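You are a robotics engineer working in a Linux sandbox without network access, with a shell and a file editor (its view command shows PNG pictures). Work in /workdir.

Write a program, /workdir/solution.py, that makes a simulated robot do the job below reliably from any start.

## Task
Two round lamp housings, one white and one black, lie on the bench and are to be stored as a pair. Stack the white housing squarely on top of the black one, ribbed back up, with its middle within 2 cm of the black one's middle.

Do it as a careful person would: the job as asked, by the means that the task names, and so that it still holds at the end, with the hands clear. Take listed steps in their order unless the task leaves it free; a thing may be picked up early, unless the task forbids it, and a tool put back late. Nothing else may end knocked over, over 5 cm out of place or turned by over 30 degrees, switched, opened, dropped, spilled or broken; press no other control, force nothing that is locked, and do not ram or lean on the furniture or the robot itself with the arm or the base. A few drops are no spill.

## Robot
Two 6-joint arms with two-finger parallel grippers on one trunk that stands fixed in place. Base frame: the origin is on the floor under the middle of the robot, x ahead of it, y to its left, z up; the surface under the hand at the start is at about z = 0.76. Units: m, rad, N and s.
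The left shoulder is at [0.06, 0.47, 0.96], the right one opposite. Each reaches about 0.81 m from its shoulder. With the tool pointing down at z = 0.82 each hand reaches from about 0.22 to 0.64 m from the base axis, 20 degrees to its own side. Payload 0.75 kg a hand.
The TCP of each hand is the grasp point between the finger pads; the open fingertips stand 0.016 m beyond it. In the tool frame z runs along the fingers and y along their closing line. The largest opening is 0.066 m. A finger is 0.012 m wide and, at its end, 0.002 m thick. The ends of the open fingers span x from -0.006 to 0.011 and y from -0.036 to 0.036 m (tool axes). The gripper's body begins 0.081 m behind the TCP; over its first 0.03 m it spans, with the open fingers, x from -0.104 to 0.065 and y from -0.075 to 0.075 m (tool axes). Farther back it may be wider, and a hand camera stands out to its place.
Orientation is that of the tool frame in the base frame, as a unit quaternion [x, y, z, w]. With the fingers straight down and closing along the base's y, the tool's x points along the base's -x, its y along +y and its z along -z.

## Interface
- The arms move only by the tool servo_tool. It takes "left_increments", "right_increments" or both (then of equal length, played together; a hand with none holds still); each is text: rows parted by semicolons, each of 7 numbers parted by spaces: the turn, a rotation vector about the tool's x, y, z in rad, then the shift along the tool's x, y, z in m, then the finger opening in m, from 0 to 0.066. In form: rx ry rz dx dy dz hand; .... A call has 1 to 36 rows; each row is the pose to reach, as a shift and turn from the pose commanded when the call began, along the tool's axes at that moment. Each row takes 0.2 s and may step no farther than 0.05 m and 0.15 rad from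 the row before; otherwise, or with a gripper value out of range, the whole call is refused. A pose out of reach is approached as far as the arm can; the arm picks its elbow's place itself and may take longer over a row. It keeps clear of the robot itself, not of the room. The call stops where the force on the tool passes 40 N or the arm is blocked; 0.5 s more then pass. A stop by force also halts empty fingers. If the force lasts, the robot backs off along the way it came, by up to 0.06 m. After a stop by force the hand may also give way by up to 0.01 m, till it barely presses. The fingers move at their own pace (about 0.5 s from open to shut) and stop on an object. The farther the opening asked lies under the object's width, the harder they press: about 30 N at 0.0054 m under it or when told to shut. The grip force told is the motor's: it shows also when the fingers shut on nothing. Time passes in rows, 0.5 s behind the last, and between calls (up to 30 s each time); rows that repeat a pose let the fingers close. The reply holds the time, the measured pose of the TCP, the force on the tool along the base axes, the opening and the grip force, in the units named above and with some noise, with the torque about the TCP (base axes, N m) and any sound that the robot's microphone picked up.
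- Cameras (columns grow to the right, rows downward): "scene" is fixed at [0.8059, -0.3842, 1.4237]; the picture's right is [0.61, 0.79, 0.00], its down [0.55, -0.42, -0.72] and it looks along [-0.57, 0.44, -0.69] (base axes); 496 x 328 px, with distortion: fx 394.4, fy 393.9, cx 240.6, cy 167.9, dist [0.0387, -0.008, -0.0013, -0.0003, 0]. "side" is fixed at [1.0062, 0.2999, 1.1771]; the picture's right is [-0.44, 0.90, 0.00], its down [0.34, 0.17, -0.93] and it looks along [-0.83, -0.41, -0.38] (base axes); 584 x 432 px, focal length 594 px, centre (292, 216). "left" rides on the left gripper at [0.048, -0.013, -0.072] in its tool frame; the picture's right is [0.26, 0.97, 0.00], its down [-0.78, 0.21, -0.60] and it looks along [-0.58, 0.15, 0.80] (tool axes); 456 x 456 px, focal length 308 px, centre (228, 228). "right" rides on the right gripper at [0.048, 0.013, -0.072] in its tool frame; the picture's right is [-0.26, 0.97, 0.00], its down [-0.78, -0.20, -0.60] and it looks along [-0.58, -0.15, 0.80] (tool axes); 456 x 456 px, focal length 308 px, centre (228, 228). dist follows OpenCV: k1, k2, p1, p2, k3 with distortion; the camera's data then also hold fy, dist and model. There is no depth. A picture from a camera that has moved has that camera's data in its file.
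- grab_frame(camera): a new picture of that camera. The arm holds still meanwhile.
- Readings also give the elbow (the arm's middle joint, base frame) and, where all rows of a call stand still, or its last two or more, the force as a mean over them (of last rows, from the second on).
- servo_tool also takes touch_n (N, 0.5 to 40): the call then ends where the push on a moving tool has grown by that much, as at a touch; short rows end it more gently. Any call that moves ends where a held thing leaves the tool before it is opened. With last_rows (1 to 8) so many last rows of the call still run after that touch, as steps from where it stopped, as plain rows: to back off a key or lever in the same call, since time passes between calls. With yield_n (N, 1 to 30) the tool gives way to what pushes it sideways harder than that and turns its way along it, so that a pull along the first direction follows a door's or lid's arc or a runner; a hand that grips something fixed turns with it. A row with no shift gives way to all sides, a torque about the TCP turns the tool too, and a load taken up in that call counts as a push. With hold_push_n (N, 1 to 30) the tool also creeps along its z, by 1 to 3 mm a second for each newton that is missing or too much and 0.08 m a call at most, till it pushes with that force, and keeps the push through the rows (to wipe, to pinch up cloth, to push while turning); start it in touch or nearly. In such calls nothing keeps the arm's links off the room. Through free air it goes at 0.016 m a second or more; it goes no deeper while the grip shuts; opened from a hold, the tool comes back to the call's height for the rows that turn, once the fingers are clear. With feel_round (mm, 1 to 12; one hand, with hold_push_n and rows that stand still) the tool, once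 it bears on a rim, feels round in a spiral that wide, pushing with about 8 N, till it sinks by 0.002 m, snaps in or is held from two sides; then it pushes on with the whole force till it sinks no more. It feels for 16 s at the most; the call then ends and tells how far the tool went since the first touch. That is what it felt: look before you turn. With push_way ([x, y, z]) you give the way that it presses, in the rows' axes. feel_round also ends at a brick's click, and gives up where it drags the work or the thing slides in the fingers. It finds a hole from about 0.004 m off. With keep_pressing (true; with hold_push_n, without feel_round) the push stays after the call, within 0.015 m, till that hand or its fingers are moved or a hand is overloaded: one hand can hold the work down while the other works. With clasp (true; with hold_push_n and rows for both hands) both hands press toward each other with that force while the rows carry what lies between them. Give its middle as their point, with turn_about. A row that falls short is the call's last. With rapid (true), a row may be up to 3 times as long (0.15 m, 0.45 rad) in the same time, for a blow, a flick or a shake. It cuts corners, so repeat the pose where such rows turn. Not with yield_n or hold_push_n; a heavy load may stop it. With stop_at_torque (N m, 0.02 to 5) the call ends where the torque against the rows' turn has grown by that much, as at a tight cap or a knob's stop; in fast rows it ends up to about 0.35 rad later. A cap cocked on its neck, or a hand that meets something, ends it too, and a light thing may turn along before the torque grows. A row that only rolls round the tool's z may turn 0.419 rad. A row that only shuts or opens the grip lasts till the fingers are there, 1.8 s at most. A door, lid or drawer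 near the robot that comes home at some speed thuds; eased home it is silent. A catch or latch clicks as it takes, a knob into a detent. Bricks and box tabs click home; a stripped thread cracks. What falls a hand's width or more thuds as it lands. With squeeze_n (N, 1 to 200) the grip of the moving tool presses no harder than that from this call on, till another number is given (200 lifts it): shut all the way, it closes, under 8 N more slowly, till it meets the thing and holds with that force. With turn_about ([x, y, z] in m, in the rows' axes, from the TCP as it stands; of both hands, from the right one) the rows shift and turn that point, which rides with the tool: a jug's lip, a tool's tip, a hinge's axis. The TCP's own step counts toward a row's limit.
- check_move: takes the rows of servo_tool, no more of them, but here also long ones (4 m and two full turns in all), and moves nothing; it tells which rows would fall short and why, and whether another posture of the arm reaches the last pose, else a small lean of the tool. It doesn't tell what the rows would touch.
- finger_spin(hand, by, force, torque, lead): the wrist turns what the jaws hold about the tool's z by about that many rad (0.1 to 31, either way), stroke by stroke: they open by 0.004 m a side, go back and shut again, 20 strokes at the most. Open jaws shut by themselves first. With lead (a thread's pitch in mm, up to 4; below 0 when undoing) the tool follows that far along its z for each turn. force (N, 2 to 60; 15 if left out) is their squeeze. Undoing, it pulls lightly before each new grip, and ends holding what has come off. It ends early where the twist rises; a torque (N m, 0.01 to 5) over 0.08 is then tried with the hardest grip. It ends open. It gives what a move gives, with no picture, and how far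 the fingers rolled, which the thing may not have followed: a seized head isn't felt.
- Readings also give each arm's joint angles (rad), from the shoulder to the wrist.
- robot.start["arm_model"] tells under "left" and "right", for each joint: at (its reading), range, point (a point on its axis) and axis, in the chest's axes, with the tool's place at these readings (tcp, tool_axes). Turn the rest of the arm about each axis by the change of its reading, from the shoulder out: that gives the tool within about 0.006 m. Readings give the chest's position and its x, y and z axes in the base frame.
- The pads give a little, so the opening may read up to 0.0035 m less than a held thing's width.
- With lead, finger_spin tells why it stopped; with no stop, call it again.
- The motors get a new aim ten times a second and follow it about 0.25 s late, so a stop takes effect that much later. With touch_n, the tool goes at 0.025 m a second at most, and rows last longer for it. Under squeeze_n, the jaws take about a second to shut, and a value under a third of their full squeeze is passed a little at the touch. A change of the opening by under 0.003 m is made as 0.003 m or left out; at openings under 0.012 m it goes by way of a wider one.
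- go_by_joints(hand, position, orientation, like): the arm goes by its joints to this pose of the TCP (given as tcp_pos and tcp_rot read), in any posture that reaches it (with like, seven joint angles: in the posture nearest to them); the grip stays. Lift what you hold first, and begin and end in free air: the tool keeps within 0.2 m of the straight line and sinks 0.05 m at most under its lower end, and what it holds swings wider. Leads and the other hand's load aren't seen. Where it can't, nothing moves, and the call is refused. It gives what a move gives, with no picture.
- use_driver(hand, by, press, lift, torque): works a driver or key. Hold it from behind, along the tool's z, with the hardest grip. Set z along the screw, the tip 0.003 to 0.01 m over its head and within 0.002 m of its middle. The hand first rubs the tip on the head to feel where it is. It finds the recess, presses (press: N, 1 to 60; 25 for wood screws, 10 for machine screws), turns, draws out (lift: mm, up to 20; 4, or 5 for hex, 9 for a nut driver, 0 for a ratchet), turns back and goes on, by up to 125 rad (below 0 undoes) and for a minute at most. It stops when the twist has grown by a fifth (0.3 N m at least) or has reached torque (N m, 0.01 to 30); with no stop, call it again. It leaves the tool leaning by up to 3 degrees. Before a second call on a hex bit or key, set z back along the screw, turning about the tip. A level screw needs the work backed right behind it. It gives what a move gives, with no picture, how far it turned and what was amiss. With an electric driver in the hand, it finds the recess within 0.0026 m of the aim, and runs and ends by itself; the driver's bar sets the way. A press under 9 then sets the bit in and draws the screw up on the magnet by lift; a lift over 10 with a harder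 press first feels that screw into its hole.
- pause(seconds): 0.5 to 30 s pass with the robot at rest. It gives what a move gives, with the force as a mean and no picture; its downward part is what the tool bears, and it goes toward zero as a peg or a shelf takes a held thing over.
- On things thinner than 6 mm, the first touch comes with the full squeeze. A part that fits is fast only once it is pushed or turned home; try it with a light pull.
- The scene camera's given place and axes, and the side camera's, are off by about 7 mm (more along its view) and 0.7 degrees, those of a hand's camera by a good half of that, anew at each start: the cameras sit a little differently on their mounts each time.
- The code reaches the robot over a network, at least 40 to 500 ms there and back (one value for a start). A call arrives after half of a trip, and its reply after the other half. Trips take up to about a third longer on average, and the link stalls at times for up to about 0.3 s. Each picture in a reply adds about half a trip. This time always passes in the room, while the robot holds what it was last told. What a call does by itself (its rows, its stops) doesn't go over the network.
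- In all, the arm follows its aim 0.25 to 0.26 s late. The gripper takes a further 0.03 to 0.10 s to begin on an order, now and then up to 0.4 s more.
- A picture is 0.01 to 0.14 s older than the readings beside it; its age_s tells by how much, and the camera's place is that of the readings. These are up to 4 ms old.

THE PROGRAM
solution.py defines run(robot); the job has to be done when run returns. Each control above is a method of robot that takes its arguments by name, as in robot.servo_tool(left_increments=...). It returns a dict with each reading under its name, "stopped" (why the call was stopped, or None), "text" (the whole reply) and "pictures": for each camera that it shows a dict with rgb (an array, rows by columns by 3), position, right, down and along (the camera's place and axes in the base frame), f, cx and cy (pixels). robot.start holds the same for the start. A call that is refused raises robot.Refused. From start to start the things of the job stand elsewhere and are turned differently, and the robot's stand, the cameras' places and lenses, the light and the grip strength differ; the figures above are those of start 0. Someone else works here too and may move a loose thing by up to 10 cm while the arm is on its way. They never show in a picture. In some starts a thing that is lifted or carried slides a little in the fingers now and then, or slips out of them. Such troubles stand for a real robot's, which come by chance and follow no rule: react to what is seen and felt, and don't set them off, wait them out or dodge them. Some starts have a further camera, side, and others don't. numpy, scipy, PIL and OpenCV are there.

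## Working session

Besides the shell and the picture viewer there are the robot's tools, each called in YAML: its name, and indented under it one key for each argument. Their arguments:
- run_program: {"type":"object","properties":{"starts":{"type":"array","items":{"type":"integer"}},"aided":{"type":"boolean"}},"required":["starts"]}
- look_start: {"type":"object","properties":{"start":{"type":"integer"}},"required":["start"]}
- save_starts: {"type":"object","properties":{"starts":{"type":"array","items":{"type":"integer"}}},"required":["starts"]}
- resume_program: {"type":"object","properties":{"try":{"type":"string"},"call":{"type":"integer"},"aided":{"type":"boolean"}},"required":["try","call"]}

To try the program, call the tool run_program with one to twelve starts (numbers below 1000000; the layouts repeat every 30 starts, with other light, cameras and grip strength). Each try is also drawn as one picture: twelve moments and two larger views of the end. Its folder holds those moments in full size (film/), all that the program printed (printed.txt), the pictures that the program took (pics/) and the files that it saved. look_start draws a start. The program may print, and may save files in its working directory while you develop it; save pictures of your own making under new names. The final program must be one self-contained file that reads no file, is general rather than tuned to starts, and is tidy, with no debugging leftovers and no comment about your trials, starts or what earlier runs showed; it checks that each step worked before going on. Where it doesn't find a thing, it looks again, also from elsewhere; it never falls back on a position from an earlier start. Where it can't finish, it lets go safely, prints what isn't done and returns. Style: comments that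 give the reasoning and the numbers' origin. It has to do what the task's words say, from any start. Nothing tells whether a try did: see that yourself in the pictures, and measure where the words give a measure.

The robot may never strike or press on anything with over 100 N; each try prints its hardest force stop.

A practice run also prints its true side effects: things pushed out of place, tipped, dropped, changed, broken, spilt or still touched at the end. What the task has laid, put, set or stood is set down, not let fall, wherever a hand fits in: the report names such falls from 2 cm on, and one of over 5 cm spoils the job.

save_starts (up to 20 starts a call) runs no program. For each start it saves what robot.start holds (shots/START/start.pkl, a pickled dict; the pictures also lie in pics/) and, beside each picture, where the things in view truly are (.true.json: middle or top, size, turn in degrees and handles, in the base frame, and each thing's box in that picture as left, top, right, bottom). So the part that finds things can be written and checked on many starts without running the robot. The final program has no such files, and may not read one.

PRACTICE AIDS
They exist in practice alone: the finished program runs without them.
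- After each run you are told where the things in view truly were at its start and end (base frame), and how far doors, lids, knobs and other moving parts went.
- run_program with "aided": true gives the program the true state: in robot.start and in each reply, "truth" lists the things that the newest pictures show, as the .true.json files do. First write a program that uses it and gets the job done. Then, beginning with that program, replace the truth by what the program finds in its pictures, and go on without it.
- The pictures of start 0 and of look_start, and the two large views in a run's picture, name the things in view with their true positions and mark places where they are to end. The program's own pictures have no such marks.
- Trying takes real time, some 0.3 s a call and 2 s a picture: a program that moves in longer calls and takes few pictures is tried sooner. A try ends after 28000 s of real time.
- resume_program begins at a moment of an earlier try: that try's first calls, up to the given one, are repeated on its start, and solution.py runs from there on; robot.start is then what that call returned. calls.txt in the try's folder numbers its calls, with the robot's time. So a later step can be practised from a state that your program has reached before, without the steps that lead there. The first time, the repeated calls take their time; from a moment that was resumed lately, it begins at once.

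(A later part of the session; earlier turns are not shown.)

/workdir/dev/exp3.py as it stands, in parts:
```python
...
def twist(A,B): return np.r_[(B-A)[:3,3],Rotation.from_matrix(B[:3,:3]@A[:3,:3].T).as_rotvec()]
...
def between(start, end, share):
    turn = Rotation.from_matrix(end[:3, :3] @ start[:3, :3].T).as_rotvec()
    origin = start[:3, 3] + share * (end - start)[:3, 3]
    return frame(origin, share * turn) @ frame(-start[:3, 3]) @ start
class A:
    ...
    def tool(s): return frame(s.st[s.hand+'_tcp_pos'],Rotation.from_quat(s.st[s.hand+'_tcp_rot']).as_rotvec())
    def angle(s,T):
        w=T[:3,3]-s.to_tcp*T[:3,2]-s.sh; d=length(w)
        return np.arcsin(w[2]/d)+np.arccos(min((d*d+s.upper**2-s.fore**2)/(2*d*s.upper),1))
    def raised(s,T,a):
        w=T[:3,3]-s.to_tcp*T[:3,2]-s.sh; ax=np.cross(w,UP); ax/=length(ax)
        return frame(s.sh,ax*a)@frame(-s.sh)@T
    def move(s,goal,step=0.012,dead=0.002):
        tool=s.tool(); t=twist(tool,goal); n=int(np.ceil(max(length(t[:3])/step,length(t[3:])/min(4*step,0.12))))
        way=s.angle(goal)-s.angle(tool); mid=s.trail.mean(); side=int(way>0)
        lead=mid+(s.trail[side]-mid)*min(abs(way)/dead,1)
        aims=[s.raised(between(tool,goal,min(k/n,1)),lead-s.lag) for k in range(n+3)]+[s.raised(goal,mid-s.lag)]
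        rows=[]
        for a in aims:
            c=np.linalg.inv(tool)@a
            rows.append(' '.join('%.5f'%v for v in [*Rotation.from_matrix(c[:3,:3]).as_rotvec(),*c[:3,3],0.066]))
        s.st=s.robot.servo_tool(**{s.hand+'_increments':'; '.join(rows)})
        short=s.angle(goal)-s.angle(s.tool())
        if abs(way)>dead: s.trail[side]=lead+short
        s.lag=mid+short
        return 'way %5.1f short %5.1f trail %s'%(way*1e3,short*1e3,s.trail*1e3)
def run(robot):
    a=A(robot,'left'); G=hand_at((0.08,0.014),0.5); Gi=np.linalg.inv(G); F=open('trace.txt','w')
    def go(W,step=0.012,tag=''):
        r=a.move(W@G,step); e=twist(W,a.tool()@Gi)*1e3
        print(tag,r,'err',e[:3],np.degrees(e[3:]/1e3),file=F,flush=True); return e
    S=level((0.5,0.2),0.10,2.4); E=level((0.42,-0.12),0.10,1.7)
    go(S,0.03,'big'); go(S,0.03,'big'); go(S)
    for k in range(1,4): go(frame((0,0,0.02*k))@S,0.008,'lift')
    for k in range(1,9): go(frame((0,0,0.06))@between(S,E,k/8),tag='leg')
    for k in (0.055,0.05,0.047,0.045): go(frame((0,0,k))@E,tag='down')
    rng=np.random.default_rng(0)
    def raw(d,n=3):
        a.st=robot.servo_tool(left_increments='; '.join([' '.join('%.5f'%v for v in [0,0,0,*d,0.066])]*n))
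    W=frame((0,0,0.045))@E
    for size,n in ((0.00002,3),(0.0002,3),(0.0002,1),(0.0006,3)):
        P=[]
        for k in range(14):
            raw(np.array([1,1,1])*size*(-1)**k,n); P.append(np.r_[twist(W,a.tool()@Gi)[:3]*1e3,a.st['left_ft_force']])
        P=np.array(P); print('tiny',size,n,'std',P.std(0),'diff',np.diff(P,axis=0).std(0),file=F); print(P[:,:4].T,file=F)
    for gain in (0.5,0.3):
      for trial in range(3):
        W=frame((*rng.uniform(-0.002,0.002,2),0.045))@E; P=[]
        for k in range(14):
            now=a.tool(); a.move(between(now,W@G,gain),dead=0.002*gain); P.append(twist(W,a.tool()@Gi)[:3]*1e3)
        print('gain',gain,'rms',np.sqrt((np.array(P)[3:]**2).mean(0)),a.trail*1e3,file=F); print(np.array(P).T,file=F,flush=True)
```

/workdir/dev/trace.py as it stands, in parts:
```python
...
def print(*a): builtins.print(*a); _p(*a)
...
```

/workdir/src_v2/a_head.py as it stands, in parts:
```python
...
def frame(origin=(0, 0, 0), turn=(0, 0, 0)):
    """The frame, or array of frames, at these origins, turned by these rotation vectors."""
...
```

```bash
cd /workdir && tail -n +19 runs/013_start12/trace.txt | tr -s ' '; sed -n 25,28p runs/013_start12/calls.txt | cut -c1-300
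```

```text
tiny 2e-05 3 std [0.1 0.3 0.4 2.3 2.7 1. ] diff [0.1 0.1 0.1 0.7 0.8 0.7]
[[-0.6 -0.5 -0.4 -0.4 -0.5 -0.5 -0.6 -0.6 -0.5 -0.5 -0.5 -0.5 -0.4 -0.4]
 [ 0. 0. 0.2 0.3 0.4 0.5 0.6 0.6 0.7 0.7 0.8 0.8 0.8 0.8]
 [-3.4 -3.8 -4. -4.2 -4.3 -4.4 -4.6 -4.6 -4.7 -4.7 -4.8 -4.8 -4.8 -4.8]
 [ 8.6 6.7 5.9 5.8 4.1 2.8 2.8 2.3 2.9 2.1 2.1 1.7 0.7 0.8]]
tiny 0.0002 3 std [0.1 0.1 0.1 1. 1.2 0.6] diff [0. 0.1 0.1 1. 1.4 0.9]
[[-0.4 -0.4 -0.4 -0.3 -0.3 -0.3 -0.3 -0.3 -0.1 -0.1 -0.1 -0.1 -0.3 -0.3]
 [ 0.8 0.8 0.9 0.9 0.9 0.9 0.9 0.9 0.8 0.8 0.8 0.8 1.1 1.1]
 [-4.8 -4.8 -4.8 -4.8 -4.8 -4.7 -4.7 -4.7 -4.5 -4.5 -4.5 -4.5 -4.7 -4.7]
 [ 0.7 1. 0.5 1.1 0.6 1.6 1. 1.4 0.8 0.4 3.4 3.2 3. 1.8]]
tiny 0.0002 1 std [0. 0. 0.1 0.6 0.8 0.3] diff [0. 0. 0.1 0.8 0.8 0.4]
[[-0.3 -0.3 -0.3 -0.3 -0.4 -0.4 -0.4 -0.3 -0.3 -0.3 -0.3 -0.3 -0.3 -0.3]
 [ 1.1 1.1 1.1 1.1 1.1 1.1 1.1 1. 1. 1. 1. 1. 1. 1. ]
 [-4.7 -4.7 -4.7 -4.7 -4.7 -4.7 -4.7 -4.5 -4.5 -4.5 -4.5 -4.4 -4.4 -4.4]
 [ 2.2 2.1 1.1 1.9 0.6 1.8 1. 0.4 1.5 1.3 0.4 1. 1. 1.2]]
tiny 0.0006 3 std [0.1 0. 0.1 1.7 1.7 0.6] diff [0.1 0.1 0. 2.6 2.8 0.6]
[[-0.2 -0. -0. 0.1 0.1 0.1 0.1 -0.1 -0.1 -0.1 -0. -0. -0. 0.2]
 [ 1.1 1. 1.1 1.1 1.1 1.1 1.1 1.1 1.1 1.1 1.1 1.2 1.2 1.1]
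 [-4.3 -4.2 -4.1 -4.1 -4.1 -4.1 -4.1 -4.1 -4.1 -4. -4. -4. -4. -3.9]
 [-2.5 0.2 -3.7 1.7 1.2 1.5 1. 0.9 0.3 0.9 -1.2 1.6 -2.4 0.7]]
gain 0.5 rms [0.9 0.6 1.1] [ 9.5 29.1]
[[-0.6 0.2 1.1 0.5 -0.2 -0.6 0.1 -0.4 -1.9 -1.3 0.5 -1. 1.6 0.2]
 [ 2.9 2.2 -0.3 -0.5 -0.5 -0.1 -0.9 -0.4 0.8 -0.7 -0.7 0.1 -0.5 -0.6]
 [-2.6 -2.1 -0. -0.2 -0.5 -0.9 -0.3 -1.7 -2.7 -0.2 0.3 0.8 0.4 0.5]]
gain 0.5 rms [0.6 0.6 1.7] [ 9.5 43.8]
[[ 2.6 0.9 -0.2 -0.1 -0. -0.5 -0.6 -0.5 -0. 0.2 -1.6 -0.3 -0.7 -0.5]
 [ 1.1 1.4 1.2 0.1 0.2 0.2 -0.1 -0.6 -0.5 0.3 -0.8 0.3 1.1 0.9]
 [-2.5 -3. -3.1 -2.4 -2.4 -2.5 -2.1 -1.4 -1.1 -1.6 -1.1 -0.7 -0.7 -0.2]]
gain 0.5 rms [0.8 0.6 1. ] [ 9.5 49.1]
[[-0.6 -0. -1.8 -0.8 0.4 1.3 1.1 1. -0.5 -0.6 0.8 0.1 -0.3 -1.4]
 [-3.2 -1.8 0.1 1. -0.1 -0.2 0.9 0.4 0.5 0.3 -0.4 0.6 0.5 -0.4]
 [-0.4 -0.1 -2.7 -2.2 -0.4 -0.3 -0.9 0.2 -0.5 -0.1 0.7 -0.6 0.2 2. ]]
gain 0.3 rms [0.6 0.4 1.2] [13.2 49.1]
[[ 0.1 0.7 1.2 1.2 -0. -1.1 0.3 0.2 0.1 0.1 0.2 -0.7 -0.1 0.5]
 [-1. -0.9 0.4 0.4 0.3 -0.3 -0.4 -0.3 0.2 0.5 0.4 -0.4 -0.9 -0.3]
 [ 3.1 2.7 1. 1. 0.8 1.6 1.8 1.3 0.4 -0.1 0.4 1.2 2. 1.1]]
gain 0.3 rms [0.9 0.7 1.2] [11.8 47.8]
[[ 0.4 0.4 -1.9 0.5 1.4 0.2 -0.7 -0.7 -1.1 -0.5 0.7 -0.5 1.7 1.2]
 [-1.8 -1.2 0. -0. 0.2 -0.6 1.6 0.4 0.5 0.6 0.1 1.5 -0.3 -0.2]
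 [ 2. 1.2 -0.3 0.2 0.3 0.9 -2.3 -1. -0.7 -0.3 0.9 0.6 1.9 1.8]]
gain 0.3 rms [0.6 0.4 0.8] [10.3 47.8]
[[-1.3 -0.1 0.6 -0.5 -0.4 -0.6 -0.7 0.1 -0.1 1.3 -0.8 -0.9 0. 0.1]
 [ 2.9 1.9 0.8 1. 0.6 -0.4 0.1 -0.1 0.6 -0.2 -0.3 -0.2 -0.2 -0.3]
 [ 3.5 7.7 3.3 -1.1 -0.5 0.5 0. 0.3 -0.3 0.2 -0.2 1.1 1.4 1.5]]
25 52.4 s servo_tool
26 53.8 s servo_tool
27 55.2 s servo_tool
28 56.7 s servo_tool
```

```bash
cd /workdir && python3 - <<'EOF'
s=open('dev/exp2.py').read()
s=s[:s.index('    rng=np.random')]
s=s.replace("lead=mid+(s.trail[side]-mid)*min(abs(way)/dead,1)","lead=s.trail[side] if abs(way)>dead else s.lag")
s=s.replace("[s.raised(goal,mid-s.lag)]","[s.raised(goal,(mid if abs(way)>dead else s.lag)-s.lag)]").replace("s.lag=mid+short","s.lag=(mid if abs(way)>dead else s.lag)+short")
s+='''    rng=np.random.default_rng(0)
    for gain,rot in ((0.5,1),(0.5,0),(1.0,0),(1.0,1)):
      for trial in range(3):
        W=frame((*rng.uniform(-0.002,0.002,2),0.045))@E; P=[]
        for k in range(12):
            now=a.tool(); e=twist(W,now@Gi)
            goal=between(now,W@G,gain)
            if not rot and k>0: goal=frame(-gain*e[:3])@now
            r=a.move(goal,dead=0.004*gain); P.append(np.r_[twist(W,a.tool()@Gi)[:3]*1e3,(a.angle(W@G)-a.angle(a.tool()))*1e3])
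        print('gain',gain,rot,'rms',np.sqrt((np.array(P)[3:]**2).mean(0)),a.trail*1e3,np.degrees(e[3:]),file=F); print(np.array(P).T,file=F,flush=True)
'''
open('dev/exp3.py','w').write(s)
EOF
cat src/a_head.py dev/exp3.py > solution.py
```

```text
(no output)
```

run_program:
  starts: [12]
  aided: true

```text
start 12: the program ran to its end; ended at 305 s after 162 calls; force stops 0; side effects: none; picture: runs/014_start12/film.png
truly, at the start (base frame, m): downlight housing middle [0.518, 0.172, 0.781], turned 140.0 degrees; downlight housing middle [0.451, -0.13, 0.78], turned -77.0 degrees; spring clip middle [0.433, -0.053, 0.783], turned to -0.0 degrees (shut 0.0, open 145.0); spring clip middle [0.469, -0.207, 0.783], turned to -0.0 degrees (shut 0.0, open 145.0)
truly, at the end (base frame, m): downlight housing middle [0.518, 0.172, 0.781], turned 140.0 degrees; downlight housing middle [0.451, -0.13, 0.78], turned -77.0 degrees; spring clip middle [0.433, -0.053, 0.783], turned to -0.0 degrees (shut 0.0, open 145.0); spring clip middle [0.469, -0.207, 0.783], turned to -0.0 degrees (shut 0.0, open 145.0); spring clip middle [0.579, 0.121, 0.783], turned to -0.0 degrees (shut 0.0, open 145.0); spring clip middle [0.458, 0.223, 0.785], turned to -0.0 degrees (shut 0.0, open 145.0)
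truly, parts that move: spring clip turns from 0 (shut) to 145 (open) degrees: -0 at the start, -0 to -0 on the way, -0 at the end; spring clip turns from 0 (shut) to 145 (open) degrees: -0 at the start, -0 to -0 on the way, -0 at the end; spring clip turns from 0 (shut) to 145 (open) degrees: -0 at the start, -0 to -0 on the way, -0 at the end; spring clip turns from 0 (shut) to 145 (open) degrees: -0 at the start, -0 to -0 on the way, -0 at the end
```

```bash
cd /workdir && tail -n +15 runs/014_start12/trace.txt | tr -s ' '
```

```text
down way -0.1 short 0.4 trail [ 2.3 30.5] err [ 0.7 -2.4 6.4] [-0.5 -0.3 -0.1]
down way -2.5 short 4.2 trail [ 6.5 30.5] err [-0.7 -0.3 -3.7] [ 0.1 0. -0.2]
down way 2.4 short 2.9 trail [ 6.5 33.4] err [-0.8 0.1 -2.7] [ 0.3 0.1 -0. ]
down way 1.6 short 1.2 trail [ 6.5 33.4] err [-1.2 -0.4 -0.3] [ 0.1 0.2 -0. ]
gain 0.5 1 rms [0.7 0.6 0.6 1.5] [ 6.5 33.4] [ 0. -0.2 -0.1]
[[-1.2 0.5 0.5 0.5 -1.5 0.5 0.8 0.3 0. 0.1 0. -0.7]
 [ 0.8 0.4 0.4 0.5 -0.3 1.1 1. 0.2 -0.3 -0.4 -0. -0.7]
 [-0.2 0.3 0.2 -0. 0.1 -0.5 -0.3 -0.3 0.7 0.8 0.7 0.9]
 [-3.1 -3.1 -3. -3.2 -0.5 -1.9 -1.7 -0.4 -0.5 0. -1.7 0.1]]
gain 0.5 1 rms [1.2 0.6 3.3 3.1] [ 6.5 35.1] [ 0.3 0.3 -0.2]
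[[ 1.8 0.8 1. 0.7 0.4 -0.4 -1.1 -0.9 -1.9 -2.1 -1.2 -0.5]
 [ 0.1 0.8 -0. 0.1 -0.1 0.5 -0.7 -0.4 0.4 1.3 0.5 0.5]
 [ 0.8 -0.5 -0.2 -0.8 -2.4 -4.2 -3.8 -4.2 -4.6 -4.2 -0.9 -0.2]
 [ 4.9 3.4 3.4 3.9 3.5 4.1 2.7 3.6 2.6 1.9 2.9 2.3]]
gain 0.5 1 rms [0.5 0.5 2.1 3. ] [ 6.5 45.6] [0.1 0.1 0.1]
[[-0.3 0.4 0.4 -0.3 -0.7 -0.6 -0.4 -0.1 0.1 0.5 0.6 0.9]
 [-2.7 -0.7 -0.7 0.1 -0.3 -0.1 0.3 0.3 0.5 0.7 0.8 0.6]
 [-1.1 -1.5 -1.9 -2.7 -2.1 -2.3 -2.5 -2.3 -2.1 -2. -1.6 -0.9]
 [ 4.5 4.9 4.7 4.7 4. 3.7 3.2 2.7 2.2 2.3 1.2 0.2]]
gain 0.5 0 rms [0.3 0.6 1.3 2.4] [ 6.5 45.6] [-0.1 -0.3 0.1]
[[ 1.3 1.3 -0. -0. -0.3 -0.4 -0.4 -0. 0.2 0.6 0.3 0.2]
 [ 0.8 0.6 -0.5 -0.6 -0.7 -0.6 -0.5 -0.7 -0.7 -0.5 -0.3 0. ]
 [-0.2 0.1 0.6 1.1 1.6 1.6 1.6 1.9 1.5 0.4 -0.6 -0.9]
 [-0.4 0.7 0.5 0.5 -1.7 -2.4 -2.7 -3.5 -2.7 -2.4 -1.6 -2.7]]
gain 0.5 0 rms [1. 0.8 1.6 2.8] [ 2.5 45.6] [ 0.1 0.2 -0.1]
[[ 0.2 -0. -0.1 -0.2 -1.3 -1.7 -1.7 0.4 -0.2 0.1 0.3 0.7]
 [-0.4 -0.1 0.2 0.4 1.2 1.4 0.3 1.1 0.5 0.3 0.2 -0.2]
 [-1.5 -1.9 -1.9 -1.9 -2.3 -1.3 -0.8 0.4 1.1 1.5 1.7 2.1]
 [-1. -0.6 -1.9 -2.8 -2.7 -2.6 2.2 3.1 3.8 1.7 2.5 3. ]]
gain 0.5 0 rms [0.5 0.7 2.6 2.3] [ 4.3 47.6] [-0.1 -0.3 0.1]
[[ 0.6 -0. -0.4 0.3 0.4 0.1 0.5 0.6 0.3 0.2 -0. -1. ]
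 [ 2.1 1.2 0.8 0.1 -0.5 -0.6 -1.1 -1.3 -0.1 0.1 0.3 1.1]
 [ 0.6 -1.6 -0.3 1.7 2.7 2.7 3. 2.3 -2.5 -2.7 -2.8 -3. ]
 [-6. -1.4 -2.7 -1.8 -2.2 -1.8 -1.6 -1.8 -2.1 -2.5 -3.2 -2.9]]
gain 1.0 0 rms [0.7 0.9 3.3 4.3] [ 3.8 55.6] [-0.2 -0. -0.3]
[[-0.2 -0.4 0.5 0.3 -1.6 -0.3 -0.1 0.2 0.4 0.5 1.1 -0. ]
 [-0.1 -0.8 -2.1 0.6 2.3 -0.3 -0.5 -0.1 -0.1 -0.2 -0.9 1.1]
 [ 2.2 3. 3.7 -5.7 -5.5 -0. 0.5 1. 1. 1.3 1.2 -5.3]
 [-4.6 -2.5 -2. -3.6 -3.7 4.4 5.4 4.8 5.1 3.8 4.7 3.1]]
gain 1.0 0 rms [0.6 0.9 2.6 2.7] [ 7. 54.7] [ 0.2 0.1 -0.2]
[[ 0.7 -0.8 -0.5 -0.5 -0.5 0.1 0.1 0.5 0.3 0.5 -1.2 0.9]
 [ 0.5 0.5 0.2 -0.1 -0.4 -0.9 -1.2 -0.4 -0.1 0.4 1.6 1.2]
 [-1.2 -2.1 1.2 1.8 2.5 3.2 1.4 -1.7 -2.2 -2.8 -3.8 -3.3]
 [-1. -0.8 -1.1 -0.2 -1.4 -1.5 -0.5 -0.1 0.3 0.5 -2. 7.4]]
gain 1.0 0 rms [1. 1.2 2.4 9. ] [12.1 55.3] [ 0.4 0.4 -0.2]
[[-1.1 -0.2 -0.3 -1. 1.6 1.3 0.4 -1.5 -1. 0.3 0.6 0.7]
 [-2.2 0.5 1.1 1.5 0.3 -0.2 -2.6 -0.2 1.7 0.2 0.1 -0.1]
 [ 0.9 -3.5 -3.6 -2.2 1.6 2.2 2.9 0.8 -5.2 -0. 0.5 1.3]
 [ 5.7 3.5 4.6 4.5 12.8 11.4 10.1 -3.1 4. 9.6 10.5 8.9]]
gain 1.0 1 rms [1.5 1.1 1.9 2.5] [12.1 52.5] [ 0.2 0.3 -0.3]
[[ 1. -0.1 0.4 0.9 -1.3 -2.2 -1.6 0.7 1. 2.6 -1.5 -0.9]
 [-0.7 -1.1 -0.2 0.6 1.9 0.1 -0.4 -1.8 -1.4 0.1 0.7 0.5]
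 [ 2.7 2.8 1.7 0.5 -0.6 1. 2. 3.6 2.6 0.6 -1.4 -1.8]
 [-2.8 -3. -2.2 -2.6 -3.6 -3.5 -2.3 -2.8 -0.4 0.8 1.8 2.3]]
gain 1.0 1 rms [1.6 1. 2.2 1.5] [12.1 52.5] [-0.1 0. -0.1]
[[ 1.6 1.1 -0.6 -0.6 -0.6 -0.6 0.5 0.5 -2.2 -1.9 0. 3.6]
 [ 1.9 1.3 -0. -0.6 -0.8 -0.8 -0.6 -0.2 1.8 1. -0.6 -1.7]
 [-2.6 -2.5 -0.5 -0.1 -0.2 -0.2 -2. -2.7 -3.4 -2.2 1.9 3.4]
 [-0.1 1.4 2.2 2.2 3. 1.6 0.9 1.3 0.1 0.3 1.2 0.4]]
gain 1.0 1 rms [1.3 1. 1.2 1.5] [12.1 52.5] [-0.3 0.4 -0.1]
[[-1.2 -0.7 -0.3 1.7 -1.2 2.6 -0.3 0.8 -0.3 -0.8 -1.7 -0.2]
 [ 0.5 0.4 0.3 -1.6 1.4 -0.6 -0.4 1.5 0.4 0. -1.1 -0.7]
 [-1.9 -1.4 -0.4 2. -0.7 1.6 0.9 -0.4 -0.1 0.3 1.6 1.8]
 [-0.9 2.1 1.3 1. 0. -1.3 -1.3 -2.4 -0.4 -1.6 -0.9 -2.5]]
```

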